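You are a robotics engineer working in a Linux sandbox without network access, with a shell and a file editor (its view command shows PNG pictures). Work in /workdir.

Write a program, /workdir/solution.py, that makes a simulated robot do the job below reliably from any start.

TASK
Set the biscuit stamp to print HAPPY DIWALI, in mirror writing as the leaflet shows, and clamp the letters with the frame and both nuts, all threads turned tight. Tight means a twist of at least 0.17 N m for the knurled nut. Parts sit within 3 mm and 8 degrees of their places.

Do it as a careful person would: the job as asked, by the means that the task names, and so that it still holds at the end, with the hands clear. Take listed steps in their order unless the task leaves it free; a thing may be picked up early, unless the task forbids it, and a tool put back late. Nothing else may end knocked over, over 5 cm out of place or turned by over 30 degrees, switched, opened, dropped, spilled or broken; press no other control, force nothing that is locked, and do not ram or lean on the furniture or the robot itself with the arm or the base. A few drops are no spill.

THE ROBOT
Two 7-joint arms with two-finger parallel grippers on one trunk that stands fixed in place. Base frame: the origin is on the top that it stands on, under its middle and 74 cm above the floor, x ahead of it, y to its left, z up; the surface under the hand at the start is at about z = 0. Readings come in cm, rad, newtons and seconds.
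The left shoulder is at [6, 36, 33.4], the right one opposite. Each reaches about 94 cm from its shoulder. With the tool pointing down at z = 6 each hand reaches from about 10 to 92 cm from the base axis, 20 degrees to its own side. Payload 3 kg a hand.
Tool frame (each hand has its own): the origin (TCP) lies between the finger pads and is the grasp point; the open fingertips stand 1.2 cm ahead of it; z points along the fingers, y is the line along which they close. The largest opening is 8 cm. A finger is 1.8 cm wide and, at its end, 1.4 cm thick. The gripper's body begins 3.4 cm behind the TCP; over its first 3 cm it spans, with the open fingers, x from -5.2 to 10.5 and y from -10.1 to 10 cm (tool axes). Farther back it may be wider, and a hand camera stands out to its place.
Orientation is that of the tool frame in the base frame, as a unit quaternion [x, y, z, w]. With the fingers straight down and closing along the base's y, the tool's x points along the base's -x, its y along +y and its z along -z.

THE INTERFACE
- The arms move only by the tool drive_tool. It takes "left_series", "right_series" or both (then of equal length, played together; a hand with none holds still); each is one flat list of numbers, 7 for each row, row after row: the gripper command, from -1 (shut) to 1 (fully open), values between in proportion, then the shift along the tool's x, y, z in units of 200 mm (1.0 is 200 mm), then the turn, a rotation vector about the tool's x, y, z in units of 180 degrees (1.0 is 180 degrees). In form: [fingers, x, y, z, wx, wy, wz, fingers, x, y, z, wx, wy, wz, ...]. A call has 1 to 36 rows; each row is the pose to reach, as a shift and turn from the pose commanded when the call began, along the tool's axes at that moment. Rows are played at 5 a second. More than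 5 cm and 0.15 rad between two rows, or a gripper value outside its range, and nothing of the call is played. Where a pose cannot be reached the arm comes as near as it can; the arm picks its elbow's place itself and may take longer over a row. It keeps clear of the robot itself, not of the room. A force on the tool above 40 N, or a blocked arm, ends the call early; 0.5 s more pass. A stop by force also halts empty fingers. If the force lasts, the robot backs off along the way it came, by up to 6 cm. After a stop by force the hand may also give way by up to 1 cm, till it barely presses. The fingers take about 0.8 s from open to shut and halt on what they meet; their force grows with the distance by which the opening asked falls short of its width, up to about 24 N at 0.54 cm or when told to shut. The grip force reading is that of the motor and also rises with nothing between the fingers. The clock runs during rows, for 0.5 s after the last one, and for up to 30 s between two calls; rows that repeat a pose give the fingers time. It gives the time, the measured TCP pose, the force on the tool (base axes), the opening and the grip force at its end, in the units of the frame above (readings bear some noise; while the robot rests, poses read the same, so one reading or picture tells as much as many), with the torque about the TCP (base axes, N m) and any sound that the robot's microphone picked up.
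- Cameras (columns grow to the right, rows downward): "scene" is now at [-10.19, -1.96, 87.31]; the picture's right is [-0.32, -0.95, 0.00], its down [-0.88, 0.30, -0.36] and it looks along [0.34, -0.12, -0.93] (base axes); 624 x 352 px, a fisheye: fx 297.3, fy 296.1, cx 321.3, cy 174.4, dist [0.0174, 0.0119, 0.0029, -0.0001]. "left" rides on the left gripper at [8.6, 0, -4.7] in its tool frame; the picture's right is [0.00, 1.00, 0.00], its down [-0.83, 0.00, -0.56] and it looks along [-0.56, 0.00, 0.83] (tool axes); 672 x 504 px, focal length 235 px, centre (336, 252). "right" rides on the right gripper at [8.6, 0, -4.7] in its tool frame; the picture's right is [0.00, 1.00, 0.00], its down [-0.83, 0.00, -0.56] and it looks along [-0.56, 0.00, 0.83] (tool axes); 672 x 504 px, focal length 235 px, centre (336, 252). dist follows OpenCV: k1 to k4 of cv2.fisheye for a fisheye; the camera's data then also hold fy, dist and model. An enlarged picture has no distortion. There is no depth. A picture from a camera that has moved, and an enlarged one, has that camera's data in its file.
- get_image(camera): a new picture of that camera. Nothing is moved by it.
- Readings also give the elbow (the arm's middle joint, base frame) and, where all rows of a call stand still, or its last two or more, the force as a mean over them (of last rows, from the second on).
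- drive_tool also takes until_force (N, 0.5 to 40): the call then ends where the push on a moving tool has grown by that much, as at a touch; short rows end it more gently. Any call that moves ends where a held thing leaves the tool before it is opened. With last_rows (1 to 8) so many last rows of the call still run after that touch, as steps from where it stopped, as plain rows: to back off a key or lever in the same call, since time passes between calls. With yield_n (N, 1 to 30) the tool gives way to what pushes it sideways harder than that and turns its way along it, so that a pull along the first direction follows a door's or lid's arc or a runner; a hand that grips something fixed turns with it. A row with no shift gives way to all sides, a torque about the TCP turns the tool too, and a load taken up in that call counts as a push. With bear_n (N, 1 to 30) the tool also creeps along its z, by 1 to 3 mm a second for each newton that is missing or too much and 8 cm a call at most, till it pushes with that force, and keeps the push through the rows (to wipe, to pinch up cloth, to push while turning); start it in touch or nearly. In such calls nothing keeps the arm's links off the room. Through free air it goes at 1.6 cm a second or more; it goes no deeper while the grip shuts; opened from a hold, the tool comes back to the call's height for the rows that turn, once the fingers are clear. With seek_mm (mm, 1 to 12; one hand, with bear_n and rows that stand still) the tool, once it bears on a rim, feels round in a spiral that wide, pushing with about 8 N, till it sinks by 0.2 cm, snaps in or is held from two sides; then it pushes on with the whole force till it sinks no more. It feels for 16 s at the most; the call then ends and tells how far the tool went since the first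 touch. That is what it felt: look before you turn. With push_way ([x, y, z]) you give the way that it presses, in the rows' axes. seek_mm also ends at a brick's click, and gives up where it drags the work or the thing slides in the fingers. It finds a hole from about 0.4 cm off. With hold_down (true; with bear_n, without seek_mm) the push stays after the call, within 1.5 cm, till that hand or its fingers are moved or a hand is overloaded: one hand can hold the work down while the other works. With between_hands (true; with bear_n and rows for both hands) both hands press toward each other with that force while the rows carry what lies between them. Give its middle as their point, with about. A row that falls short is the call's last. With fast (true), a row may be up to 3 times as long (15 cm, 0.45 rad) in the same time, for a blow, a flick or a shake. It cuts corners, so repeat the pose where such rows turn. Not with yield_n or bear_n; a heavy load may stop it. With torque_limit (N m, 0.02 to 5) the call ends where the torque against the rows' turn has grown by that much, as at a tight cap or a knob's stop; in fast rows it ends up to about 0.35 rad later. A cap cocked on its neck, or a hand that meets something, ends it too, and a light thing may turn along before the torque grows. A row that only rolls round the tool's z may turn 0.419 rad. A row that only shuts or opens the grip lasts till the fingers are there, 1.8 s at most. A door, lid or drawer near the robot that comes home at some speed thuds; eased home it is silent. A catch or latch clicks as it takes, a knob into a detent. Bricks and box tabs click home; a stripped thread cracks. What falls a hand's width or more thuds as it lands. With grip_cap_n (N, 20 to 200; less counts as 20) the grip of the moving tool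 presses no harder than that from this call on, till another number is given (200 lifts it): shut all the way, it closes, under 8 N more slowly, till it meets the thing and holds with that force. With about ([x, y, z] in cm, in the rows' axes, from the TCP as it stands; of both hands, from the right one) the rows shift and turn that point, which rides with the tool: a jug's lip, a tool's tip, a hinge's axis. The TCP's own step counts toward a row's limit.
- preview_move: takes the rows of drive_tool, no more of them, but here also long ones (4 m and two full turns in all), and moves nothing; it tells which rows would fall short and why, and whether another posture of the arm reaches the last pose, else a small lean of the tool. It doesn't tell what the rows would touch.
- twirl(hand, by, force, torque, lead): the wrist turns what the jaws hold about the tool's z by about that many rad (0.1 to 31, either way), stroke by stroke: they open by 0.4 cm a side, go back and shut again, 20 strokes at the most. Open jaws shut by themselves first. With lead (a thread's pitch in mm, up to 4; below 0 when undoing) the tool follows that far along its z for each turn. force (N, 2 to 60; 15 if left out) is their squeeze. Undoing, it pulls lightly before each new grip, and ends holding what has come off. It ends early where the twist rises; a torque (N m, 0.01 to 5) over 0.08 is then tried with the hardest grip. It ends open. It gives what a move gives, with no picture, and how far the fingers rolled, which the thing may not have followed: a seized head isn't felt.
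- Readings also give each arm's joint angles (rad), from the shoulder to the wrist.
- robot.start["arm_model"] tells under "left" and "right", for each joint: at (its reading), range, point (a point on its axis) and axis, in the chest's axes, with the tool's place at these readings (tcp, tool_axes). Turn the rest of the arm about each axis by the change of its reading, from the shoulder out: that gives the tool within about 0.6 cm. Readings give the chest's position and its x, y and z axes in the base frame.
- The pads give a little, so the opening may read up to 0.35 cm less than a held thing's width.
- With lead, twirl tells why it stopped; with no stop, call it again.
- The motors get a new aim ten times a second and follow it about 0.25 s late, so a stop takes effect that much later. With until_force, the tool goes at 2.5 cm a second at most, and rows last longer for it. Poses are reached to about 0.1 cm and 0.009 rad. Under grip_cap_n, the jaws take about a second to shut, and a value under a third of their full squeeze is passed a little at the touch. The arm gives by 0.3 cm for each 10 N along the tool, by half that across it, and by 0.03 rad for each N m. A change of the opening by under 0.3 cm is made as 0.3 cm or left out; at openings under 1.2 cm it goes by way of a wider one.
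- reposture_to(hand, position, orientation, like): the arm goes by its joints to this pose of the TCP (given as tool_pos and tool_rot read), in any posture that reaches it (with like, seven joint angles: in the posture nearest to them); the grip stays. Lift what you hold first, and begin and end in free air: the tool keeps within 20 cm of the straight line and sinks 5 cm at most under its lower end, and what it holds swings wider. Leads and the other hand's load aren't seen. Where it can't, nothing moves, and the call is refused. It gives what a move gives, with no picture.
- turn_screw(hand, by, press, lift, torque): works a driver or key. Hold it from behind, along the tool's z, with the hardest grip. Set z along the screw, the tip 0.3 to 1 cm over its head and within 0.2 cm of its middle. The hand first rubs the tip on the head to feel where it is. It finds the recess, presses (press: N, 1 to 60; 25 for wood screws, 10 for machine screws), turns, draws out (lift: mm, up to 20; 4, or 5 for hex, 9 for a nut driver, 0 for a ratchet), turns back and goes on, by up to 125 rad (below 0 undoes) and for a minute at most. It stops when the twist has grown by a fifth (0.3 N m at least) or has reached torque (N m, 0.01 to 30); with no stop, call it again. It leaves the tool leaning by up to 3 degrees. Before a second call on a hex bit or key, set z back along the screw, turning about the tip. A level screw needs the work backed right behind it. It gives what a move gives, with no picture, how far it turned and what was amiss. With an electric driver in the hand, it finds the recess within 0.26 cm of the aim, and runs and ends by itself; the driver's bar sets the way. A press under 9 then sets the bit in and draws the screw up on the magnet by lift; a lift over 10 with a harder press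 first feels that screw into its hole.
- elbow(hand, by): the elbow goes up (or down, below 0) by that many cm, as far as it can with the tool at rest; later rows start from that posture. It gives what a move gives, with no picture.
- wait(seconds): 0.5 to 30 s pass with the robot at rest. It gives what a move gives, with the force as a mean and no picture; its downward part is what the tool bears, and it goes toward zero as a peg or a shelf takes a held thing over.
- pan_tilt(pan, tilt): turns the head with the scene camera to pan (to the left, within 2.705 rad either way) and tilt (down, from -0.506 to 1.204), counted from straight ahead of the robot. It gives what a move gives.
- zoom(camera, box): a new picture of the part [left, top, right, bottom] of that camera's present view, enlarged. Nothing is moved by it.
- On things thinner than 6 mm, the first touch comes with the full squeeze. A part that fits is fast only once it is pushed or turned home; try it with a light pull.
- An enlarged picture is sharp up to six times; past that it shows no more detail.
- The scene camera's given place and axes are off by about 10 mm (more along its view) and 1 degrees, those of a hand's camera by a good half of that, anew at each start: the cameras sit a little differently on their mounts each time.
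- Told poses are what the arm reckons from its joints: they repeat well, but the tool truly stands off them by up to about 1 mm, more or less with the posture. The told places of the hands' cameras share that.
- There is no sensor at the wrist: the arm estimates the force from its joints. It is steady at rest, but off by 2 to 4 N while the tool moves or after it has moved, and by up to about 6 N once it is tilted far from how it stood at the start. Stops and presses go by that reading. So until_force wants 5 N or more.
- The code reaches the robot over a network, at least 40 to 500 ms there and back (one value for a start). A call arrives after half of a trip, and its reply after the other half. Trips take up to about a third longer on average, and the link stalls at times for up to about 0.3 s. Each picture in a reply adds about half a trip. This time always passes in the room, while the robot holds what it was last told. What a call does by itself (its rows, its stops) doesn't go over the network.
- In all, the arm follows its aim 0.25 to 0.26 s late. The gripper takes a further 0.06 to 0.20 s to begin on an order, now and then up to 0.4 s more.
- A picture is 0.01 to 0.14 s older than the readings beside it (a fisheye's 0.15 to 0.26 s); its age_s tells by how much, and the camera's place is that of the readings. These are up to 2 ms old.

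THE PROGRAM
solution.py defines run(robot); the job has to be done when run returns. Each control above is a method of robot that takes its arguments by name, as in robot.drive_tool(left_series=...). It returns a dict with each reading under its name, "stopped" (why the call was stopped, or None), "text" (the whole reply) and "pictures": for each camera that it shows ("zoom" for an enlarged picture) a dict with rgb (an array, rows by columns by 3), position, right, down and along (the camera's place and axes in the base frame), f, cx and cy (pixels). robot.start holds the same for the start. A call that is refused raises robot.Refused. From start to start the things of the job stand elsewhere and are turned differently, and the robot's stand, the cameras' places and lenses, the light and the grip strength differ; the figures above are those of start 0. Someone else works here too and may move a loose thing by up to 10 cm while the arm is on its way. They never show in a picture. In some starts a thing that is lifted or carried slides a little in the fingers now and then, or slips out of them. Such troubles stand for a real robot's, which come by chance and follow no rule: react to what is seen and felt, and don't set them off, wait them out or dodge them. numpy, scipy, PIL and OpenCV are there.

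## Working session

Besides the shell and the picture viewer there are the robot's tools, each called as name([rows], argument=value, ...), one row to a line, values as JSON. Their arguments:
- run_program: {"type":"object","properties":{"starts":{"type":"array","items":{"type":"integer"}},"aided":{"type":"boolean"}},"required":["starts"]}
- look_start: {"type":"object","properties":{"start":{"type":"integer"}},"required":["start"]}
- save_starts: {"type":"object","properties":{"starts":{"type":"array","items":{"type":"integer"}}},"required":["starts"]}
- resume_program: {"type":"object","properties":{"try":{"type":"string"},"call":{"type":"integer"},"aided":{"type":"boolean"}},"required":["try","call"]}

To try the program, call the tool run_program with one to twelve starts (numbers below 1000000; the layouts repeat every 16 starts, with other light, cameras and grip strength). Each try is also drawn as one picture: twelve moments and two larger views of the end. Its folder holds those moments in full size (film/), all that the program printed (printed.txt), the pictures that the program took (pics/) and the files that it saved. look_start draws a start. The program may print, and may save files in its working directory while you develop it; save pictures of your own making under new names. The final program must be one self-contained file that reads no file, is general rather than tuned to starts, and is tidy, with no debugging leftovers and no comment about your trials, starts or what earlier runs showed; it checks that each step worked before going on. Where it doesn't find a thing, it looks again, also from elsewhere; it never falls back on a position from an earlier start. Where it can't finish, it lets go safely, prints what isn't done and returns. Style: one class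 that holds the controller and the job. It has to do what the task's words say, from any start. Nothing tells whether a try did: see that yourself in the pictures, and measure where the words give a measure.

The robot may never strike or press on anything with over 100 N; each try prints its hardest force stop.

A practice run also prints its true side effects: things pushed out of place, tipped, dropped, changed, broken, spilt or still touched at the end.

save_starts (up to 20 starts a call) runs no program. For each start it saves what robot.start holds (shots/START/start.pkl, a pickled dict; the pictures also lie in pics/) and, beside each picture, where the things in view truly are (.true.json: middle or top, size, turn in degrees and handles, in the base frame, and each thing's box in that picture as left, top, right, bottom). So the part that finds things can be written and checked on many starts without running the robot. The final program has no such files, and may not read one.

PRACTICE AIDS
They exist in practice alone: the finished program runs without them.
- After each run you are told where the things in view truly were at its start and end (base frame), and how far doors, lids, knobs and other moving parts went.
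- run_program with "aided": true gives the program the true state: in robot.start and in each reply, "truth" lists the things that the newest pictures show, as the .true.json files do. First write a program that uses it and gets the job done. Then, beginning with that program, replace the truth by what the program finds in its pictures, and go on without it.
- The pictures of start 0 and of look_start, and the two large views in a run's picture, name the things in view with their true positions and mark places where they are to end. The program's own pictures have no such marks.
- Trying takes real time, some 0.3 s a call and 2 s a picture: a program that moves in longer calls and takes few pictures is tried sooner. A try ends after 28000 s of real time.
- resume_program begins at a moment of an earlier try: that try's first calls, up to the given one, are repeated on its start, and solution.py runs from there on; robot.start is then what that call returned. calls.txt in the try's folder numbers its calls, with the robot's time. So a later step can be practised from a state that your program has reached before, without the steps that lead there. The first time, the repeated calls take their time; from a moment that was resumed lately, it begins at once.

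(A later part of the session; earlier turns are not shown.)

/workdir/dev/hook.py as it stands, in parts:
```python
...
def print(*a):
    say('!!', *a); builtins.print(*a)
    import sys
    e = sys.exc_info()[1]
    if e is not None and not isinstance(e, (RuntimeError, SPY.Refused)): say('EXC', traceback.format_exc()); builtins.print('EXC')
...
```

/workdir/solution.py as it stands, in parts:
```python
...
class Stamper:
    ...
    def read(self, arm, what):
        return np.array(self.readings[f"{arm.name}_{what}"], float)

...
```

run_program(starts=[60,61,62,63,64,65,66,67,68,69,70,73])

```text
start 60: the program ran to its end; ended at 883 s after 509 calls; force stops 0; side effects: none; picture: runs/045_start60/film.png
truly, at the start (base frame, cm): stamp block middle [37.9, -2.1, 1.9], turned -90.0 degrees; letter h tile middle [38.8, 22.9, 1.6], turned -90.0 degrees; letter a tile middle [55.3, 27.3, 1.2], turned 115.0 degrees; letter p tile middle [46.7, 18.4, 1.6], turned 24.0 degrees; letter p tile middle [16.4, 4.1, 1.2], turned -4.0 degrees; letter y tile middle [36.0, -26.6, 1.6], turned -90.0 degrees; letter d tile middle [33.4, 31.9, 1.2], turned 146.0 degrees; letter i tile middle [60.8, 20.8, 1.2], turned -97.0 degrees; letter w tile middle [43.8, -14.8, 1.2], turned 124.0 degrees; letter a tile middle [38.8, 17.7, 1.6], turned -90.0 degrees; letter l tile middle [59.4, -30.6, 1.2], turned 16.0 degrees; letter i tile middle [10.2, -0.3, 1.2], turned 38.0 degrees; teal frame middle [23.6, -22.0, 1.6], turned 110.0 degrees; knurled nut middle [23.5, 3.8, 0.5], turned -61.0 degrees; knurled nut middle [23.4, -30.3, 0.5], turned 112.0 degrees; stamp leaflet middle [62.0, -5.8, 13.3], turned -88.0 degrees
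truly, at the end (base frame, cm): stamp block middle [37.8, -2.1, 1.9], turned -92.0 degrees; letter h tile middle [39.9, -5.7, 3.0], turned -92.0 degrees; letter a tile middle [35.6, -1.2, 3.0], turned -91.0 degrees; letter p tile middle [40.0, -2.1, 3.0], turned -92.0 degrees; letter p tile middle [40.1, -0.4, 3.0], turned -92.0 degrees; letter y tile middle [40.1, 1.3, 3.0], turned -91.0 degrees; letter d tile middle [35.5, -6.5, 3.0], turned -91.0 degrees; letter i tile middle [35.5, -4.7, 3.0], turned 89.0 degrees; letter w tile middle [35.5, -3.0, 3.0], turned -92.0 degrees; letter a tile middle [40.0, -3.9, 3.0], turned -92.0 degrees; letter l tile middle [35.7, 0.6, 3.0], turned -91.0 degrees; letter i tile middle [35.7, 2.3, 3.0], turned 88.0 degrees; teal frame middle [37.8, -2.1, 3.1], turned 89.0 degrees; knurled nut middle [37.6, -9.3, 3.3], turned -161.0 degrees; knurled nut middle [38.0, 5.1, 3.3], turned 129.0 degrees
The stamp is set and clamped.

start 61: the program ran to its end; ended at 1009 s after 591 calls; force stops 0; side effects: none; picture: runs/045_start61/film.png
truly, at the start (base frame, cm): stamp block middle [31.8, 0.2, 1.9], turned -90.0 degrees; letter h tile middle [34.6, 29.3, 1.6], turned -90.0 degrees; letter p tile middle [13.1, 13.1, 1.2], turned 11.0 degrees; letter y tile middle [31.0, -21.6, 1.6], turned -90.0 degrees; letter d tile middle [43.9, 19.0, 1.6], turned -98.0 degrees; letter i tile middle [16.9, 10.4, 1.2], turned -143.0 degrees; letter w tile middle [20.1, -23.9, 0.8], turned -2.0 degrees; letter a tile middle [34.6, 24.1, 1.6], turned -90.0 degrees; letter i tile middle [42.1, 9.5, 1.2], turned 80.0 degrees; teal frame middle [39.8, -23.8, 2.3], turned -90.0 degrees; knurled nut middle [24.7, -14.7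, 0.9], turned 159.0 degrees; knurled nut middle [34.0, -32.4, 0.9], turned -175.0 degrees; stamp leaflet middle [57.4, 1.9, 13.3], turned -90.0 degrees; letter e tile middle [40.8, 29.3, 1.6], turned -90.0 degrees; frame tray middle [33.8, -23.8, 0.8], turned -90.0 degrees; letter t tile middle [31.0, -26.0, 1.6], turned -90.0 degrees
truly, at the end (base frame, cm): stamp block middle [31.9, -0.1, 1.9], turned -92.0 degrees; letter h tile middle [34.0, -3.7, 3.0], turned -92.0 degrees; letter a tile middle [29.8, 0.9, 3.0], turned -92.0 degrees; letter p tile middle [34.1, -0.1, 3.0], turned -92.0 degrees; letter p tile middle [34.2, 1.6, 3.0], turned -92.0 degrees; letter y tile middle [34.2, 3.4, 3.0], turned -92.0 degrees; letter d tile middle [29.5, -4.4, 3.0], turned -92.0 degrees; letter i tile middle [29.6, -2.6, 3.0], turned -92.0 degrees; letter w tile middle [29.7, -0.9, 3.0], turned -92.0 degrees; letter a tile middle [34.1, -1.9, 3.0], turned -92.0 degrees; letter l tile middle [29.8, 2.6, 3.0], turned -92.0 degrees; letter i tile middle [29.9, 4.4, 3.0], turned -92.0 degrees; teal frame middle [31.8, -0.1, 3.1], turned -92.0 degrees; knurled nut middle [32.2, 7.1, 3.3], turned -148.0 degrees; knurled nut middle [31.6, -7.3, 3.3], turned 170.0 degrees
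The stamp is set and clamped.

start 62: the program ran to its end; ended at 1183 s after 657 calls; force stops 0; side effects: none; picture: runs/045_start62/film.png
truly, at the start (base frame, cm): stamp block middle [31.8, -4.8, 1.9], turned -90.0 degrees; letter h tile middle [34.1, 23.0, 1.6], turned -90.0 degrees; letter a tile middle [27.0, 30.5, 1.2], turned -106.0 degrees; letter p tile middle [44.0, -2.0, 1.2], turned 141.0 degrees; letter p tile middle [21.6, -1.8, 1.2], turned 56.0 degrees; letter l tile middle [25.0, -28.5, 1.6], turned 160.0 degrees; letter i tile middle [15.6, 29.4, 1.2], turned 172.0 degrees; teal frame middle [41.2, -40.1, 2.0], turned 178.0 degrees; knurled nut middle [38.7, -36.7, 0.9], turned -171.0 degrees; knurled nut middle [22.8, -13.3, 0.5], turned 110.0 degrees; stamp leaflet middle [57.2, -6.3, 13.3], turned -91.0 degrees; frame tray middle [33.8, -28.8, 0.8], turned -90.0 degrees; letter e tile middle [40.3, 23.0, 1.6], turned -90.0 degrees; letter tray middle [34.1, 17.8, 0.7], turned -90.0 degrees
truly, at the end (base frame, cm): stamp block middle [31.7, -4.8, 1.9], turned -93.0 degrees; letter h tile middle [33.7, -8.4, 3.0], turned -93.0 degrees; letter a tile middle [29.6, -3.8, 3.0], turned -93.0 degrees; letter p tile middle [34.0, -3.1, 3.0], turned -93.0 degrees; letter p tile middle [33.9, -4.9, 3.0], turned -93.0 degrees; letter y tile middle [34.1, -1.4, 3.0], turned -93.0 degrees; letter d tile middle [29.3, -9.0, 3.0], turned -93.0 degrees; letter i tile middle [29.4, -7.3, 3.0], turned 87.0 degrees; letter w tile middle [29.5, -5.5, 3.0], turned -93.0 degrees; letter a tile middle [33.8, -6.6, 3.0], turned -93.0 degrees; letter l tile middle [29.6, -2.1, 3.0], turned -92.0 degrees; letter i tile middle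 [29.7, -0.3, 3.0], turned 87.0 degrees; teal frame middle [31.7, -4.7, 3.1], turned 87.0 degrees; knurled nut middle [32.0, 2.4, 3.3], turned 172.0 degrees; knurled nut middle [31.4, -12.0, 3.3], turned 93.0 degrees
While placing the H tile: the fingers didn't close well on the H tile.
While placing the frame: the frame didn't go into its place.
The stamp is set and clamped.

start 63: the program ran to its end; ended at 839 s after 510 calls; force stops 0; side effects: none; picture: runs/045_start63/film.png
truly, at the start (base frame, cm): stamp block middle [37.4, 6.7, 1.9], turned -92.0 degrees; letter i tile middle [54.6, 36.3, 1.2], turned 50.0 degrees; letter i tile middle [47.7, 12.5, 1.2], turned 150.0 degrees; teal frame middle [51.7, -24.0, 1.9], turned -174.0 degrees; knurled nut middle [28.0, -3.8, 0.5], turned 24.0 degrees; knurled nut middle [38.4, -10.2, 0.9], turned 74.0 degrees; letter e tile middle [44.7, 33.8, 1.6], turned -90.0 degrees; stamp leaflet middle [60.8, 5.2, 13.3], turned -90.0 degrees; letter tray middle [38.5, 28.6, 0.7], turned -90.0 degrees; frame tray middle [38.8, -18.8, 0.8], turned -90.0 degrees; letter t tile middle [36.0, -21.0, 1.6], turned -90.0 degrees; napkin middle [31.5, 54.3, 2.0], its own corners [[32.4, 55.7, 0.1], [21.8, 48.7, 0.3], [21.5, 58.3, 0.8], [31.9, 51.8, 5.4]], 19% lying open
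truly, at the end (base frame, cm): stamp block middle [37.5, 6.6, 1.9], turned -95.0 degrees; letter h tile middle [39.4, 3.0, 3.0], turned -95.0 degrees; letter a tile middle [35.4, 7.7, 3.0], turned -95.0 degrees; letter p tile middle [39.8, 6.5, 3.0], turned -95.0 degrees; letter p tile middle [39.9, 8.2, 3.0], turned -95.0 degrees; letter y tile middle [40.1, 10.0, 3.0], turned -95.0 degrees; letter d tile middle [35.0, 2.4, 3.0], turned -95.0 degrees; letter i tile middle [35.1, 4.2, 3.0], turned -95.0 degrees; letter w tile middle [35.3, 5.9, 3.0], turned -95.0 degrees; letter a tile middle [39.6, 4.7, 3.0], turned -95.0 degrees; letter l tile middle [35.5, 9.4, 3.0], turned -94.0 degrees; letter i tile middle [35.7, 11.2, 3.0], turned 85.0 degrees; teal frame middle [37.6, 6.7, 3.1], turned -95.0 degrees; knurled nut middle [37.0, -0.5, 3.3], turned -81.0 degrees; knurled nut middle [38.1, 13.8, 3.3], turned 37.0 degrees
While placing the Y tile: the Y tile slipped out of the right hand.
While placing the nut: the nut slipped out of the right hand.
The stamp is set and clamped.

start 64: the program ran to its end; ended at 927 s after 511 calls; force stops 0; side effects: none; picture: runs/045_start64/film.png
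truly, at the start (base frame, cm): stamp block middle [38.3, -1.8, 1.9], turned -90.0 degrees; letter h tile middle [37.4, 29.3, 1.6], turned -90.0 degrees; letter a tile middle [49.2, 2.1, 1.2], turned -7.0 degrees; letter y tile middle [36.0, -21.6, 1.6], turned -90.0 degrees; letter i tile middle [47.0, 28.3, 1.6], turned 136.0 degrees; letter w tile middle [23.0, -15.3, 1.2], turned 172.0 degrees; letter a tile middle [37.4, 24.1, 1.6], turned -90.0 degrees; letter l tile middle [25.0, -38.0, 1.2], turned -32.0 degrees; letter i tile middle [48.3, 7.8, 1.2], turned 30.0 degrees; teal frame middle [23.9, -27.5, 1.7], turned -1.0 degrees; knurled nut middle [44.1, -29.2, 0.9], turned -140.0 degrees; knurled nut middle [35.0, -30.1, 0.9], turned -152.0 degrees; letter e tile middle [43.6, 29.3, 1.6], turned -90.0 degrees; letter tray middle [37.4, 24.1, 0.7], turned -90.0 degrees; stamp leaflet middle [62.1, -1.1, 13.3], turned -89.0 degrees; frame tray middle [38.8, -23.8, 0.8], turned -90.0 degrees
truly, at the end (base frame, cm): stamp block middle [38.4, -1.7, 1.9], turned -93.0 degrees; letter h tile middle [40.4, -5.4, 3.0], turned -93.0 degrees; letter a tile middle [36.2, -0.7, 3.0], turned -93.0 degrees; letter p tile middle [40.7, -1.8, 3.0], turned -93.0 degrees; letter p tile middle [40.8, 0.0, 3.0], turned -93.0 degrees; letter y tile middle [40.9, 1.7, 3.0], turned -93.0 degrees; letter d tile middle [36.0, -6.0, 3.0], turned -93.0 degrees; letter i tile middle [36.1, -4.3, 3.0], turned -93.0 degrees; letter w tile middle [36.1, -2.5, 3.0], turned -93.0 degrees; letter a tile middle [40.5, -3.6, 3.0], turned -93.0 degrees; letter l tile middle [36.3, 1.0, 3.0], turned -93.0 degrees; letter i tile middle [36.4, 2.8, 3.0], turned -93.0 degrees; teal frame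 middle [38.4, -1.7, 3.1], turned -93.0 degrees; knurled nut middle [38.8, 5.5, 3.3], turned 18.0 degrees; knurled nut middle [38.0, -8.9, 3.3], turned 173.0 degrees
The stamp is set and clamped.

start 65: the program ran to its end; ended at 1061 s after 474 calls; force stops 0; side effects: none; picture: runs/045_start65/film.png
truly, at the start (base frame, cm): stamp block middle [36.0, -6.3, 1.9], turned -91.0 degrees; letter h tile middle [38.5, 23.4, 1.6], turned -90.0 degrees; letter a tile middle [54.0, 24.8, 1.2], turned 178.0 degrees; letter i tile middle [45.7, 3.9, 1.2], turned 48.0 degrees; letter w tile middle [48.0, -1.4, 1.2], turned 162.0 degrees; letter a tile middle [38.5, 18.2, 1.6], turned -90.0 degrees; teal frame middle [24.8, -36.7, 1.7], turned 70.0 degrees; knurled nut middle [23.6, -18.6, 0.5], turned -8.0 degrees; letter e tile middle [44.7, 23.4, 1.6], turned -90.0 degrees; stamp leaflet middle [61.9, -4.9, 13.3], turned -88.0 degrees; letter tray middle [38.5, 18.2, 0.7], turned -90.0 degrees; frame tray middle [38.8, -28.8, 0.8], turned -90.0 degrees; napkin middle [31.5, 44.3, 2.0], its own corners [[32.4, 45.7, 0.1], [21.8, 38.7, 0.3], [21.5, 48.3, 0.8], [31.9, 41.8, 5.4]], 19% lying open
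truly, at the end (base frame, cm): stamp block middle [36.1, -6.2, 1.9], turned -92.0 degrees; letter h tile middle [38.1, -9.8, 3.0], turned -91.0 degrees; letter a tile middle [33.9, -5.3, 3.0], turned -92.0 degrees; letter p tile middle [38.4, -4.5, 3.0], turned -92.0 degrees; letter p tile middle [38.3, -6.3, 3.0], turned -92.0 degrees; letter y tile middle [38.4, -2.8, 3.0], turned -92.0 degrees; letter d tile middle [33.8, -10.6, 3.0], turned -91.0 degrees; letter i tile middle [34.0, -1.8, 3.0], turned -91.0 degrees; letter w tile middle [33.9, -7.1, 3.0], turned -92.0 degrees; letter a tile middle [38.3, -8.0, 3.0], turned -91.0 degrees; letter l tile middle [34.0, -3.5, 3.0], turned -91.0 degrees; letter i tile middle [33.8, -8.8, 3.0], turned -91.0 degrees; teal frame middle [36.1, -6.2, 3.1], turned 88.0 degrees; knurled nut middle [36.3, 1.0, 3.3], turned 79.0 degrees; knurled nut middle [35.9, -13.4, 3.3], turned -47.0 degrees
The stamp is set and clamped.

start 66: the program ran to its end; ended at 909 s after 527 calls; force stops 0; side effects: none; picture: runs/045_start66/film.png
truly, at the start (base frame, cm): stamp block middle [38.8, 4.1, 1.9], turned -83.0 degrees; letter h tile middle [38.8, 32.9, 1.6], turned -90.0 degrees; letter a tile middle [47.3, 26.7, 1.6], turned -26.0 degrees; letter p tile middle [49.0, 14.8, 1.2], turned 173.0 degrees; letter p tile middle [9.6, 19.8, 1.2], turned -71.0 degrees; letter y tile middle [36.0, -16.6, 1.6], turned -90.0 degrees; letter d tile middle [33.0, 43.0, 1.2], turned 168.0 degrees; letter i tile middle [28.0, 6.4, 1.2], turned -117.0 degrees; letter w tile middle [25.3, -26.9, 1.2], turned -73.0 degrees; letter a tile middle [38.8, 27.7, 1.6], turned -90.0 degrees; letter l tile middle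 [40.1, -31.3, 1.2], turned -6.0 degrees; teal frame middle [44.8, -18.8, 2.3], turned -90.0 degrees; knurled nut middle [28.7, 0.3, 0.5], turned 0.0 degrees; knurled nut middle [29.6, -10.3, 0.9], turned 57.0 degrees; stamp leaflet middle [63.3, 8.2, 13.3], turned -90.0 degrees; letter e tile middle [45.0, 32.9, 1.6], turned -90.0 degrees
truly, at the end (base frame, cm): stamp block middle [39.1, 3.9, 1.9], turned -86.0 degrees; letter h tile middle [41.6, 0.5, 3.0], turned -86.0 degrees; letter a tile middle [36.9, 4.6, 3.0], turned -86.0 degrees; letter p tile middle [41.3, 4.0, 3.0], turned -87.0 degrees; letter p tile middle [41.2, 5.8, 3.0], turned -88.0 degrees; letter y tile middle [41.1, 7.5, 3.0], turned -87.0 degrees; letter d tile middle [37.2, -0.6, 3.0], turned -87.0 degrees; letter i tile middle [37.1, 1.1, 3.0], turned 94.0 degrees; letter w tile middle [37.0, 2.9, 3.0], turned -86.0 degrees; letter a tile middle [41.5, 2.3, 3.0], turned -87.0 degrees; letter l tile middle [36.8, 6.4, 3.0], turned -86.0 degrees; letter i tile middle [36.7, 8.1, 3.0], turned 93.0 degrees; teal frame middle [39.1, 3.9, 3.1], turned -86.0 degrees; knurled nut middle [39.6, -3.3, 3.3], turned -99.0 degrees; knurled nut middle [38.7, 11.1, 3.3], turned 119.0 degrees
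While placing the L tile: the L tile slipped out of the left hand.
The stamp is set and clamped.

start 67: the program ran to its end; ended at 904 s after 530 calls; force stops 0; side effects: none; picture: runs/045_start67/film.png
truly, at the start (base frame, cm): stamp block middle [36.8, -4.8, 1.9], turned -90.0 degrees; letter h tile middle [38.8, 22.9, 1.6], turned -90.0 degrees; letter a tile middle [45.6, 31.2, 1.2], turned 132.0 degrees; letter p tile middle [23.9, 15.1, 1.2], turned 58.0 degrees; letter p tile middle [20.6, 6.3, 1.2], turned -53.0 degrees; letter d tile middle [48.8, -14.7, 1.2], turned 36.0 degrees; letter i tile middle [46.3, 2.3, 1.2], turned -127.0 degrees; letter a tile middle [38.8, 17.7, 1.6], turned -90.0 degrees; letter l tile middle [20.5, 1.4, 1.2], turned -131.0 degrees; teal frame middle [24.6, -19.6, 1.5], turned 90.0 degrees; knurled nut middle [48.7, -34.2, 0.9], turned -122.0 degrees; stamp leaflet middle [61.8, -6.6, 13.3], turned -90.0 degrees; letter e tile middle [45.0, 22.9, 1.6], turned -90.0 degrees; letter tray middle [38.8, 17.7, 0.7], turned -90.0 degrees; frame tray middle [38.8, -28.8, 0.8], turned -90.0 degrees
truly, at the end (base frame, cm): stamp block middle [36.8, -5.1, 1.9], turned -93.0 degrees; letter h tile middle [38.8, -8.7, 3.0], turned -92.0 degrees; letter a tile middle [34.7, -4.1, 3.0], turned -93.0 degrees; letter p tile middle [39.1, -3.4, 3.0], turned -93.0 degrees; letter p tile middle [39.1, -5.2, 3.0], turned -92.0 degrees; letter y tile middle [39.2, -1.6, 3.0], turned -93.0 degrees; letter d tile middle [34.4, -9.4, 3.0], turned -93.0 degrees; letter i tile middle [34.9, -0.6, 3.0], turned -93.0 degrees; letter w tile middle [34.6, -5.9, 3.0], turned -92.0 degrees; letter a tile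 middle [39.0, -6.9, 3.0], turned -92.0 degrees; letter l tile middle [34.8, -2.4, 3.0], turned -93.0 degrees; letter i tile middle [34.5, -7.6, 3.0], turned -93.0 degrees; teal frame middle [36.8, -5.0, 3.1], turned 87.0 degrees; knurled nut middle [37.2, 2.1, 3.3], turned -121.0 degrees; knurled nut middle [36.5, -12.3, 3.3], turned 85.0 degrees
While placing the nut: the fingers didn't close well on the nut.
The stamp is set and clamped.

start 68: the program ran to its end; ended at 1025 s after 597 calls; force stops 0; side effects: none; picture: runs/045_start68/film.png
truly, at the start (base frame, cm): stamp block middle [35.7, 6.3, 1.9], turned -83.0 degrees; letter h tile middle [38.8, 32.9, 1.6], turned -90.0 degrees; letter a tile middle [19.8, 9.0, 1.2], turned -40.0 degrees; letter p tile middle [23.9, 17.4, 1.2], turned 163.0 degrees; letter p tile middle [45.7, 41.6, 1.2], turned 119.0 degrees; letter y tile middle [36.0, -16.6, 1.6], turned -90.0 degrees; letter d tile middle [48.7, 13.8, 1.2], turned 115.0 degrees; letter w tile middle [20.5, -19.5, 1.2], turned -160.0 degrees; letter a tile middle [38.8, 27.7, 1.6], turned -90.0 degrees; letter l tile middle [48.1, 8.6, 1.2], turned -96.0 degrees; letter i tile middle [22.4, 27.0, 1.2], turned 4.0 degrees; teal frame middle [52.1, -25.4, 1.9], turned 160.0 degrees; knurled nut middle [51.7, -19.4, 0.5], turned 98.0 degrees; knurled nut middle [46.9, -1.2, 0.5], turned -61.0 degrees; stamp leaflet middle [62.5, 7.2, 13.3], turned -91.0 degrees; letter e tile middle [45.0, 32.9, 1.6], turned -90.0 degrees
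truly, at the end (base frame, cm): stamp block middle [35.9, 6.3, 1.9], turned -87.0 degrees; letter h tile middle [38.2, 2.8, 3.0], turned -87.0 degrees; letter a tile middle [38.2, 4.6, 3.0], turned -87.0 degrees; letter p tile middle [38.1, 6.4, 3.0], turned -86.0 degrees; letter p tile middle [38.0, 8.1, 3.0], turned -87.0 degrees; letter y tile middle [37.9, 9.9, 3.0], turned -88.0 degrees; letter d tile middle [33.9, 1.7, 3.0], turned -87.0 degrees; letter i tile middle [33.8, 3.4, 3.0], turned -87.0 degrees; letter w tile middle [33.7, 5.2, 3.0], turned -87.0 degrees; letter a tile middle [33.6, 7.0, 3.0], turned -87.0 degrees; letter l tile middle [33.6, 8.7, 3.0], turned -87.0 degrees; letter i tile middle [33.5, 10.5, 3.0], turned 93.0 degrees; teal frame middle [35.9, 6.2, 3.1], turned -87.0 degrees; knurled nut middle [35.5, 13.4, 3.3], turned 157.0 degrees; knurled nut middle [36.3, -0.9, 3.3], turned 57.0 degrees
While placing the P tile: the P tile slipped out of the left hand.
While placing the nut: the nut slipped out of the right hand.
The stamp is set and clamped.

start 69: the program ran to its end; ended at 884 s after 497 calls; force stops 0; side effects: none; picture: runs/045_start69/film.png
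truly, at the start (base frame, cm): stamp block middle [38.5, -0.6, 1.9], turned -87.0 degrees; letter h tile middle [38.6, 26.0, 1.6], turned -93.0 degrees; letter a tile middle [27.0, 6.0, 1.2], turned -104.0 degrees; letter p tile middle [41.7, 39.5, 1.2], turned -9.0 degrees; letter p tile middle [28.8, 24.9, 1.6], turned -20.0 degrees; letter y tile middle [36.0, -21.6, 1.6], turned -90.0 degrees; letter d tile middle [48.7, 5.2, 1.2], turned -34.0 degrees; letter i tile middle [23.7, 15.5, 1.2], turned -146.0 degrees; letter w tile middle [26.5, -5.6, 1.2], turned -34.0 degrees; letter a tile middle [38.3, 20.8, 1.6], turned -93.0 degrees; letter l tile middle [46.2, -43.1, 1.2], turned 40.0 degrees; letter i tile middle [26.8, -1.3, 1.2], turned 75.0 degrees; teal frame middle [26.9, -36.7, 1.8], turned 86.0 degrees; knurled nut middle [43.0, -16.3, 0.9], turned -36.0 degrees; knurled nut middle [18.1, -15.0, 0.5], turned 70.0 degrees; stamp leaflet middle [62.4, -0.5, 13.3], turned -92.0 degrees
truly, at the end (base frame, cm): stamp block middle [38.5, -0.6, 1.9], turned -87.0 degrees; letter h tile middle [40.9, -4.0, 3.0], turned -88.0 degrees; letter a tile middle [36.3, 0.2, 3.0], turned -87.0 degrees; letter p tile middle [40.7, -0.5, 3.0], turned -88.0 degrees; letter p tile middle [40.7, 1.3, 3.0], turned -87.0 degrees; letter y tile middle [40.6, 3.1, 3.0], turned -87.0 degrees; letter d tile middle [36.5, -5.1, 3.0], turned -87.0 degrees; letter i tile middle [36.2, 3.7, 3.0], turned 93.0 degrees; letter w tile middle [36.4, -1.6, 3.0], turned -87.0 degrees; letter a tile middle [40.8, -2.2, 3.0], turned -87.0 degrees; letter l tile middle [36.2, 1.9, 3.0], turned -87.0 degrees; letter i tile middle [36.4, -3.4, 3.0], turned -87.0 degrees; teal frame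 middle [38.5, -0.5, 3.1], turned 93.0 degrees; knurled nut middle [38.9, -7.8, 3.3], turned -9.0 degrees; knurled nut middle [38.2, 6.6, 3.3], turned 134.0 degrees
The stamp is set and clamped.

start 70: the program ran to its end; ended at 927 s after 509 calls; force stops 0; side effects: none; picture: runs/045_start70/film.png
truly, at the start (base frame, cm): stamp block middle [36.8, 5.2, 1.9], turned -90.0 degrees; letter h tile middle [40.0, 34.1, 1.6], turned -89.0 degrees; letter a tile middle [18.0, 22.0, 1.2], turned 177.0 degrees; letter p tile middle [45.6, 12.2, 1.2], turned 60.0 degrees; letter p tile middle [24.5, 17.9, 1.2], turned 159.0 degrees; letter y tile middle [36.0, -16.6, 1.6], turned -90.0 degrees; letter d tile middle [36.2, 35.6, 1.6], turned 169.0 degrees; letter i tile middle [27.5, 12.7, 1.2], turned 42.0 degrees; letter w tile middle [18.1, -6.0, 1.2], turned -143.0 degrees; letter a tile middle [40.1, 28.9, 1.6], turned -89.0 degrees; letter l tile middle [25.0, -0.5, 1.2], turned 148.0 degrees; letter i tile middle [29.6, 34.2, 1.6], turned 1.0 degrees; teal frame middle [32.6, -33.5, 1.7], turned -70.0 degrees; knurled nut middle [27.1, 4.7, 0.5], turned -19.0 degrees; knurled nut middle [47.8, -13.7, 0.9], turned -145.0 degrees; stamp leaflet middle [63.3, 4.2, 13.3], turned -91.0 degrees
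truly, at the end (base frame, cm): stamp block middle [36.7, 5.1, 1.9], turned -92.0 degrees; letter h tile middle [38.8, 1.5, 3.0], turned 88.0 degrees; letter a tile middle [34.6, 6.1, 3.0], turned -92.0 degrees; letter p tile middle [39.0, 6.8, 3.0], turned -92.0 degrees; letter p tile middle [39.0, 5.1, 3.0], turned -92.0 degrees; letter y tile middle [39.0, 8.6, 3.0], turned -92.0 degrees; letter d tile middle [34.4, 0.8, 3.0], turned -92.0 degrees; letter i tile middle [34.5, 2.5, 3.0], turned 88.0 degrees; letter w tile middle [34.5, 4.3, 3.0], turned -92.0 degrees; letter a tile middle [38.9, 3.3, 3.0], turned -92.0 degrees; letter l tile middle [34.6, 7.8, 3.0], turned -92.0 degrees; letter i tile middle [34.7, 9.6, 3.0], turned 88.0 degrees; teal frame middle [36.7, 5.2, 3.1], turned -92.0 degrees; knurled nut middle [36.5, -2.1, 3.3], turned 66.0 degrees; knurled nut middle [37.0, 12.3, 3.3], turned -139.0 degrees
While placing the P tile: the P tile slipped out of the right hand.
The stamp is set and clamped.

start 73: the program ran to its end; ended at 925 s after 546 calls; force stops 0; side effects: none; picture: runs/045_start73/film.png
truly, at the start (base frame, cm): stamp block middle [31.8, 0.2, 1.9], turned -90.0 degrees; letter y tile middle [31.0, -21.6, 1.6], turned -90.0 degrees; letter w tile middle [17.6, -34.3, 1.2], turned 146.0 degrees; letter i tile middle [50.5, 27.3, 1.2], turned -105.0 degrees; teal frame middle [17.3, -20.8, 1.5], turned 110.0 degrees; knurled nut middle [21.3, -12.2, 0.5], turned -117.0 degrees; knurled nut middle [16.4, -39.0, 0.5], turned -166.0 degrees; stamp leaflet middle [56.3, 0.1, 13.3], turned -89.0 degrees; letter tray middle [33.8, 22.7, 0.7], turned -90.0 degrees; napkin middle [26.5, 49.3, 2.0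], its own corners [[27.4, 50.7, 0.1], [16.8, 43.7, 0.3], [16.5, 53.3, 0.8], [26.9, 46.8, 5.4]], 19% lying open
truly, at the end (base frame, cm): stamp block middle [31.6, 0.2, 1.9], turned -92.0 degrees; letter h tile middle [33.7, -3.3, 3.0], turned -92.0 degrees; letter a tile middle [29.4, 1.1, 3.0], turned -91.0 degrees; letter p tile middle [33.8, 0.2, 3.0], turned -92.0 degrees; letter p tile middle [33.9, 1.9, 3.0], turned -92.0 degrees; letter y tile middle [33.9, 3.7, 3.0], turned -92.0 degrees; letter d tile middle [29.3, -4.1, 3.0], turned -92.0 degrees; letter i tile middle [29.5, 4.6, 3.0], turned -92.0 degrees; letter w tile middle [29.4, -0.6, 3.0], turned -91.0 degrees; letter a tile middle [33.8, -1.6, 3.0], turned -91.0 degrees; letter l tile middle [29.5, 2.9, 3.0], turned -92.0 degrees; letter i tile middle [29.4, -2.4, 3.0], turned -92.0 degrees; teal frame middle [31.6, 0.2, 3.1], turned 88.0 degrees; knurled nut middle [31.4, -7.0, 3.3], turned -151.0 degrees; knurled nut middle [31.8, 7.4, 3.3], turned -109.0 degrees
The stamp is set and clamped.
```

```bash
cd /workdir; cmp solution.py dev/final_045.py && echo same; ls; wc -l solution.py; ls runs | tail -15; python -c "import ast;ast.parse(open('solution.py').read());print('ok')"; grep -nE "open\(|pickle|truth|imwrite|np\.save|\.save\(" solution.py
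```

```text
same
data
dev
pics
runs
shots
solution.py
start0
1982 solution.py
044_start55
044_start56
044_start59
045_start60
045_start61
045_start62
045_start63
045_start64
045_start65
045_start66
045_start67
045_start68
045_start69
045_start70
045_start73
ok
```

```bash
cd /workdir; ls runs/045_start62 | head; for d in runs/045_*; do echo "== $d"; tail -n 8 $d/printed.txt; done
```

```text
calls.txt
film
film.png
pics
printed.txt
solution.py
== runs/045_start60
The stamp is set and clamped.
== runs/045_start61
The stamp is set and clamped.
== runs/045_start62
While placing the H tile: the fingers didn't close well on the H tile.
While placing the frame: the frame didn't go into its place.
The stamp is set and clamped.
== runs/045_start63
While placing the Y tile: the Y tile slipped out of the right hand.
While placing the nut: the nut slipped out of the right hand.
The stamp is set and clamped.
== runs/045_start64
The stamp is set and clamped.
== runs/045_start65
The stamp is set and clamped.
== runs/045_start66
While placing the L tile: the L tile slipped out of the left hand.
The stamp is set and clamped.
== runs/045_start67
While placing the nut: the fingers didn't close well on the nut.
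The stamp is set and clamped.
== runs/045_start68
While placing the P tile: the P tile slipped out of the left hand.
While placing the nut: the nut slipped out of the right hand.
The stamp is set and clamped.
== runs/045_start69
The stamp is set and clamped.
== runs/045_start70
While placing the P tile: the P tile slipped out of the right hand.
The stamp is set and clamped.
== runs/045_start73
The stamp is set and clamped.
```

View /workdir/runs/045_start62/film.png

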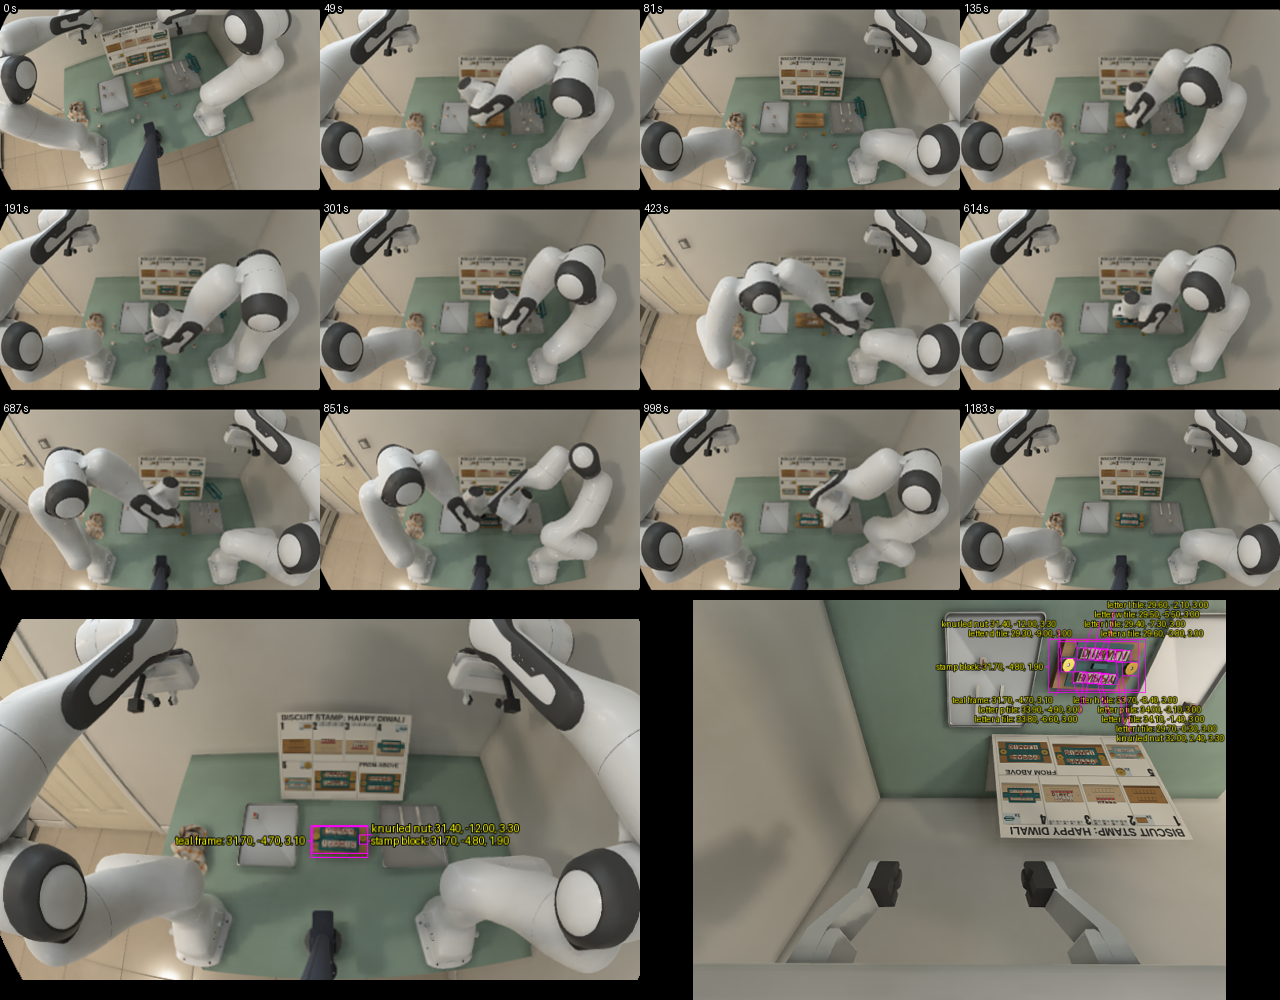

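```bash
cd /workdir; sed -n 1,140p solution.py
```

```text
"""Sets a biscuit stamp to print HAPPY DIWALI and clamps it with its frame and two nuts.

Lengths are in cm, angles in rad. A pose is a 4 x 4 matrix. A part is a convex prism,
given by its lower and its upper ring of corners.
"""
from functools import lru_cache, partial
from heapq import heappop, heappush, merge
from itertools import product
from types import SimpleNamespace as Record

import cv2
import numpy as np
from scipy.spatial.transform import Rotation

DEG = np.pi / 180
HANDS = ("left", "right")


# ---------------------------------------------------------------- geometry

def pose(at=(0, 0, 0), turn=(0, 0, 0)):
    out = np.eye(4)
    out[:3, :3] = cv2.Rodrigues(np.asarray(turn, float))[0]
    out[:3, 3] = at
    return out


def level(x, y, z=0.0, yaw=0.0):
    return pose((x, y, z), (0, 0, yaw))


def inverse(place):
    out = np.eye(4)
    out[:3, :3] = place[:3, :3].T
    out[:3, 3] = -place[:3, :3].T @ place[:3, 3]
    return out


def carry(place, points):
    return np.asarray(points, float) @ place[:3, :3].T + place[:3, 3]


def raised(place, height):
    return pose((0, 0, height)) @ place


def yaw_of(place):
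    return np.arctan2(place[1, 0], place[0, 0])


def tilt_of(place):
    return np.arccos(np.clip(place[2, 2], -1, 1))


def turn_between(one, other):
    return Rotation.from_matrix(one[:3, :3].T @ other[:3, :3]).as_rotvec()


def apart(one, other):
    """Distance and angle between two poses."""
    return np.linalg.norm(one[:3, 3] - other[:3, 3]), np.linalg.norm(turn_between(one, other))


def alike(one, other, distance, angle):
    return (np.linalg.norm(one[:3, 3] - other[:3, 3]) < distance
            and np.linalg.norm(turn_between(one, other)) < angle)


def fingers_down(yaw, pitch=0.0):
    """A tool that points down with its camera toward yaw; a positive pitch lifts the camera."""
    return level(0, 0, 0, yaw) @ pose(turn=(np.pi, 0, 0)) @ pose(turn=(0, pitch, 0))


def prism(outline, low, high):
    return np.stack([np.c_[outline, np.full(len(outline), z)] for z in (low, high)])


def slab(half_x, half_y, low, high, x=0.0, y=0.0):
    corners = np.array([(-1, -1), (1, -1), (1, 1), (-1, 1)]) * (half_x, half_y) + (x, y)
    return prism(corners, low, high)


def disc(radius, low, high, x=0.0, y=0.0, sides=24):
    angles = np.arange(sides) * 2 * np.pi / sides
    return prism(np.c_[x + radius * np.cos(angles), y + radius * np.sin(angles)], low, high)


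def skin(part, step):
    """Points spread over the faces of a four-sided part."""
    corners = part[:, [[0, 1], [3, 2]]]
    sides = corners[1, 0, 0], corners[0, 1, 0], corners[0, 0, 1]
    ticks = [np.linspace(0, 1, int(np.linalg.norm(side - part[0, 0]) / step) + 2) for side in sides]
    grid = np.array([p for p in product(*ticks) if min(p) == 0 or max(p) == 1])
    return np.einsum("ni,nj,nk,ijkl->nl", *np.stack([1 - grid.T, grid.T], 2), corners)


def boxes(place, parts, rounding=0.0):
    """Obstacles, one row each: middle, axes, half sizes, the radius of the edges, and whether
    it is round about its z."""
    low = np.array([part.min((0, 1)) for part in parts])
    high = np.array([part.max((0, 1)) for part in parts])
    return np.c_[carry(place, (low + high) / 2), np.tile(place[:3, :3].ravel(), (len(parts), 1)),
                 np.maximum((high - low) / 2 - rounding, 0), np.full(len(parts), rounding),
                 [len(part[0]) > 4 for part in parts]]


def ball_boxes(balls):
    return np.c_[balls[:, :3], np.tile(np.eye(3).ravel(), (len(balls), 1)),
                 np.zeros((len(balls), 3)), balls[:, 3], np.zeros(len(balls))]


def gap(balls, obstacles, enough=3.0):
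    """Room between each set of balls (..., n, xyzr) and the obstacles, up to enough."""
    flat = balls.reshape(-1, 4)
    room = np.full(len(flat), float(enough))
    axes = obstacles[:, 3:12].reshape(-1, 3, 3)
    extent = np.einsum("nij,nj->ni", abs(axes), obstacles[:, 12:15]) + obstacles[:, 15:16] + enough
    low, high = flat[:, :3] - flat[:, 3:], flat[:, :3] + flat[:, 3:]
    near = ((obstacles[:, :3] + extent > low.min(0)) & (obstacles[:, :3] - extent < high.max(0)))
    for k in np.flatnonzero(near.all(1)):
        offset = abs((flat[:, :3] - obstacles[k, :3]) @ axes[k])
        if obstacles[k, 16]:
            offset[:, :2] = np.hypot(offset[:, :1], offset[:, 1:2]) * (1, 0)
        beyond = offset - obstacles[k, 12:15]
        outside = np.maximum(beyond, 0)
        distance = np.sqrt(np.einsum("ij,ij->i", outside, outside))
        inside = distance == 0
        distance[inside] = beyond[inside].max(1)
        room = np.minimum(room, distance - obstacles[k, 15] - flat[:, 3])
    return room.reshape(balls.shape[:-1]).min(-1)


def with_radius(points, radius):
    return np.c_[points, np.full(len(points), radius)]


def carry_balls(place, balls):
    return np.c_[carry(place, balls[:, :3]), balls[:, 3]]
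```

```bash
cd /workdir; ls runs/045_start62/film; ls runs/045_start62/pics | tail -12; tail -n 25 runs/045_start62/calls.txt | cut -c1-200
```

```text
00_0s.png
01_49s.png
02_81s.png
03_135s.png
04_191s.png
05_301s.png
06_423s.png
07_614s.png
08_687s.png
09_851s.png
10_998s.png
11_1183s.png
659_zoom.json
659_zoom.png
665_zoom.json
665_zoom.png
670_zoom.json
670_zoom.png
688_zoom.json
688_zoom.png
704_zoom.json
704_zoom.png
713_zoom.json
713_zoom.png
633 1143.2 s drive_tool
634 1145.0 s wait
635 1146.1 s drive_tool
636 1147.2 s drive_tool
637 1149.0 s drive_tool
638 1150.7 s drive_tool
639 1152.5 s drive_tool
640 1154.2 s drive_tool
641 1156.0 s drive_tool
642 1157.1 s drive_tool
643 1159.2 s drive_tool
644 1160.2 s drive_tool
645 1161.5 s drive_tool
646 1163.1 s drive_tool
647 1163.3 s zoom
648 1167.1 s reposture_to
649 1168.5 s drive_tool
650 1169.9 s drive_tool
651 1171.4 s drive_tool
652 1173.5 s reposture_to
653 1175.7 s reposture_to
654 1178.1 s reposture_to
655 1179.7 s drive_tool
656 1179.9 s zoom
657 1182.7 s reposture_to
```

View /workdir/runs/045_start62/pics/713_zoom.png

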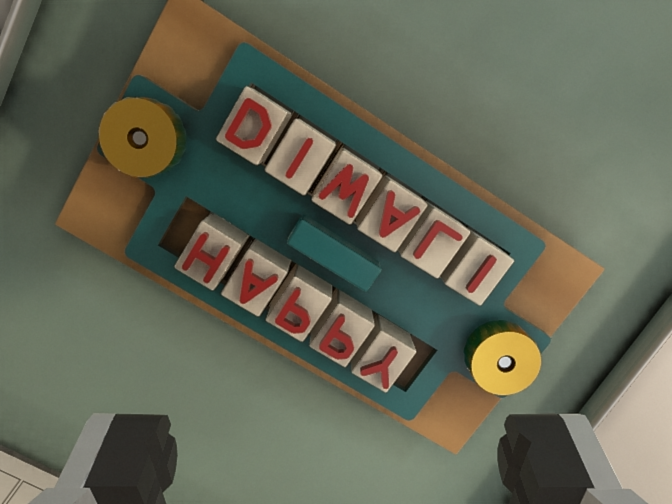

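```bash
cd /workdir; rm -rf __pycache__; python - <<'E'
import glob, cv2, numpy as np
ims=[]
for d in sorted(glob.glob('runs/045_*')):
    f=sorted(glob.glob(d+'/pics/*_zoom.png'), key=lambda s:int(s.split('/')[-1].split('_')[0]))[-1]
    im=cv2.imread(f); im=cv2.resize(im,(480,360))
    cv2.putText(im,d.split('_')[-1],(6,22),0,0.7,(0,255,255),2); ims.append(im)
cv2.imwrite('dev/ends_045.png',np.vstack([np.hstack(ims[i:i+4]) for i in range(0,12,4)]))
E
```

```text
(no output)
```

View /workdir/dev/ends_045.png

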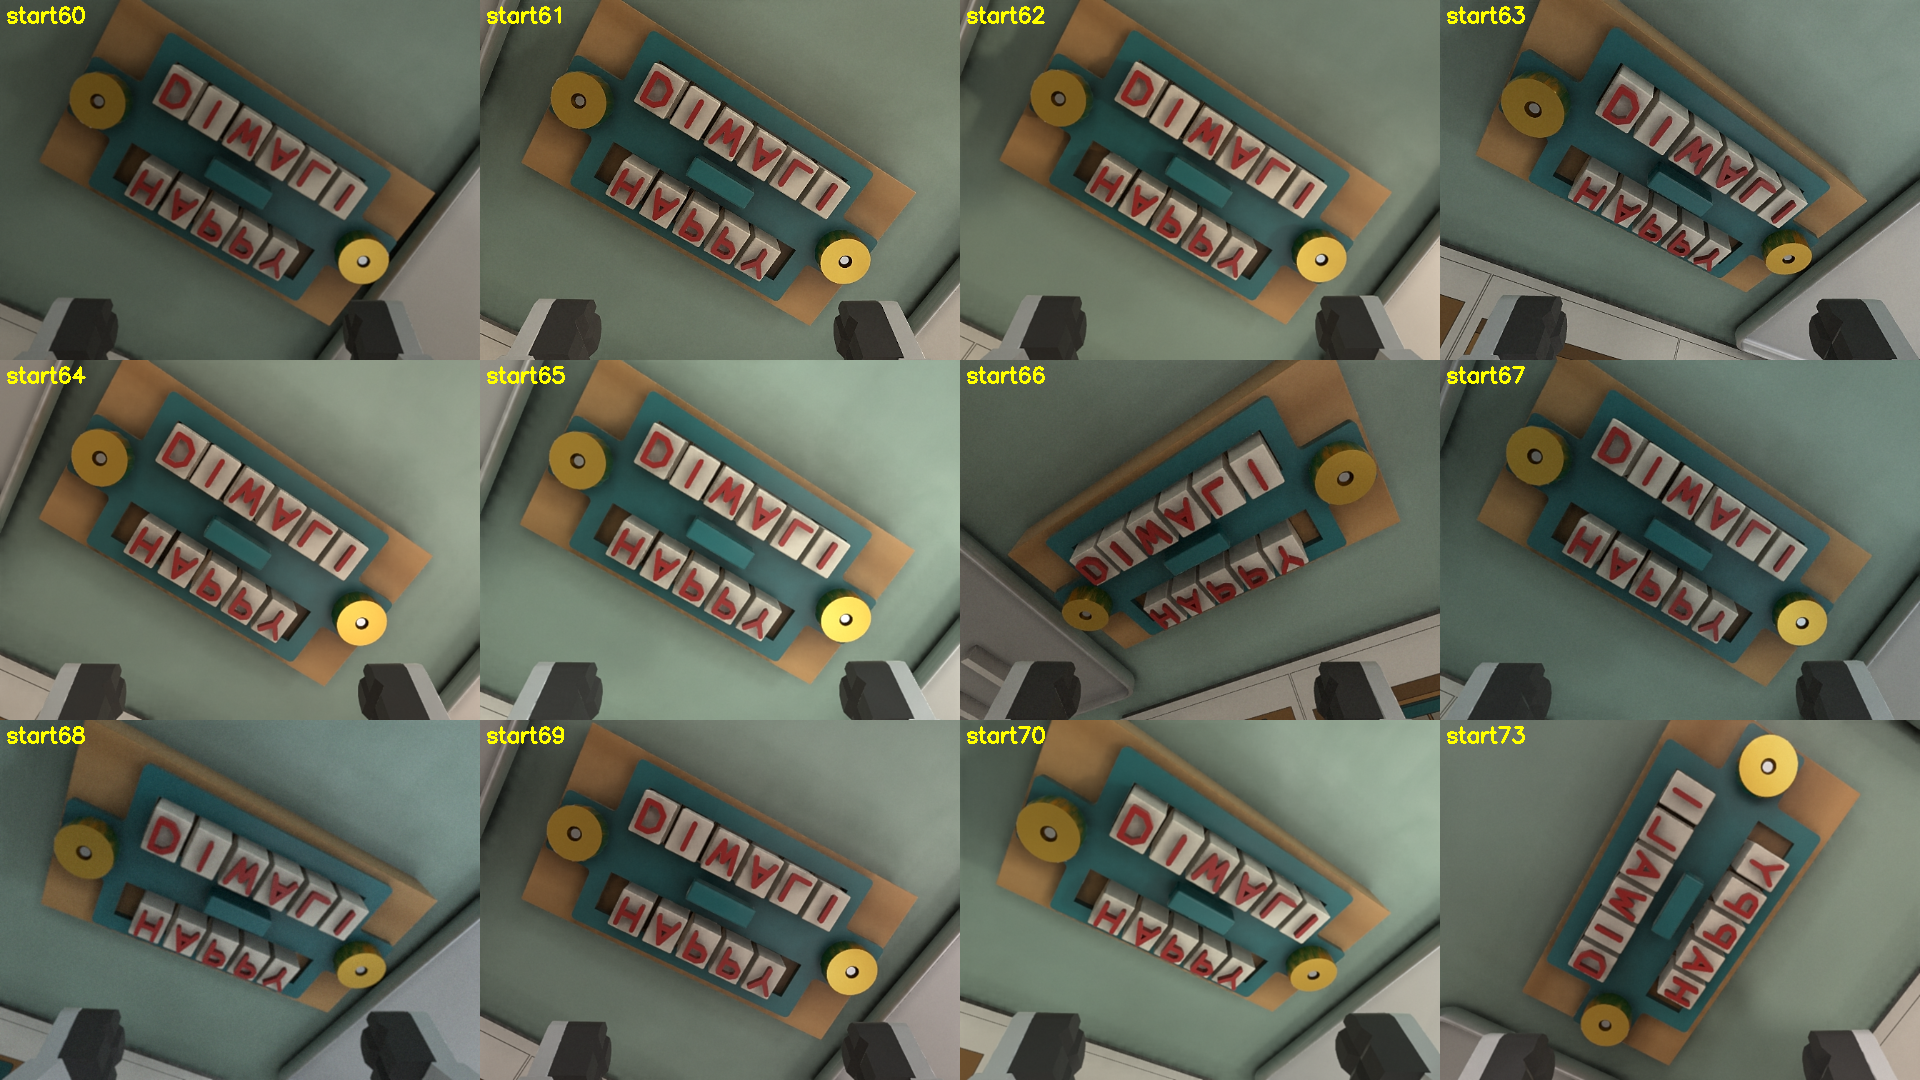

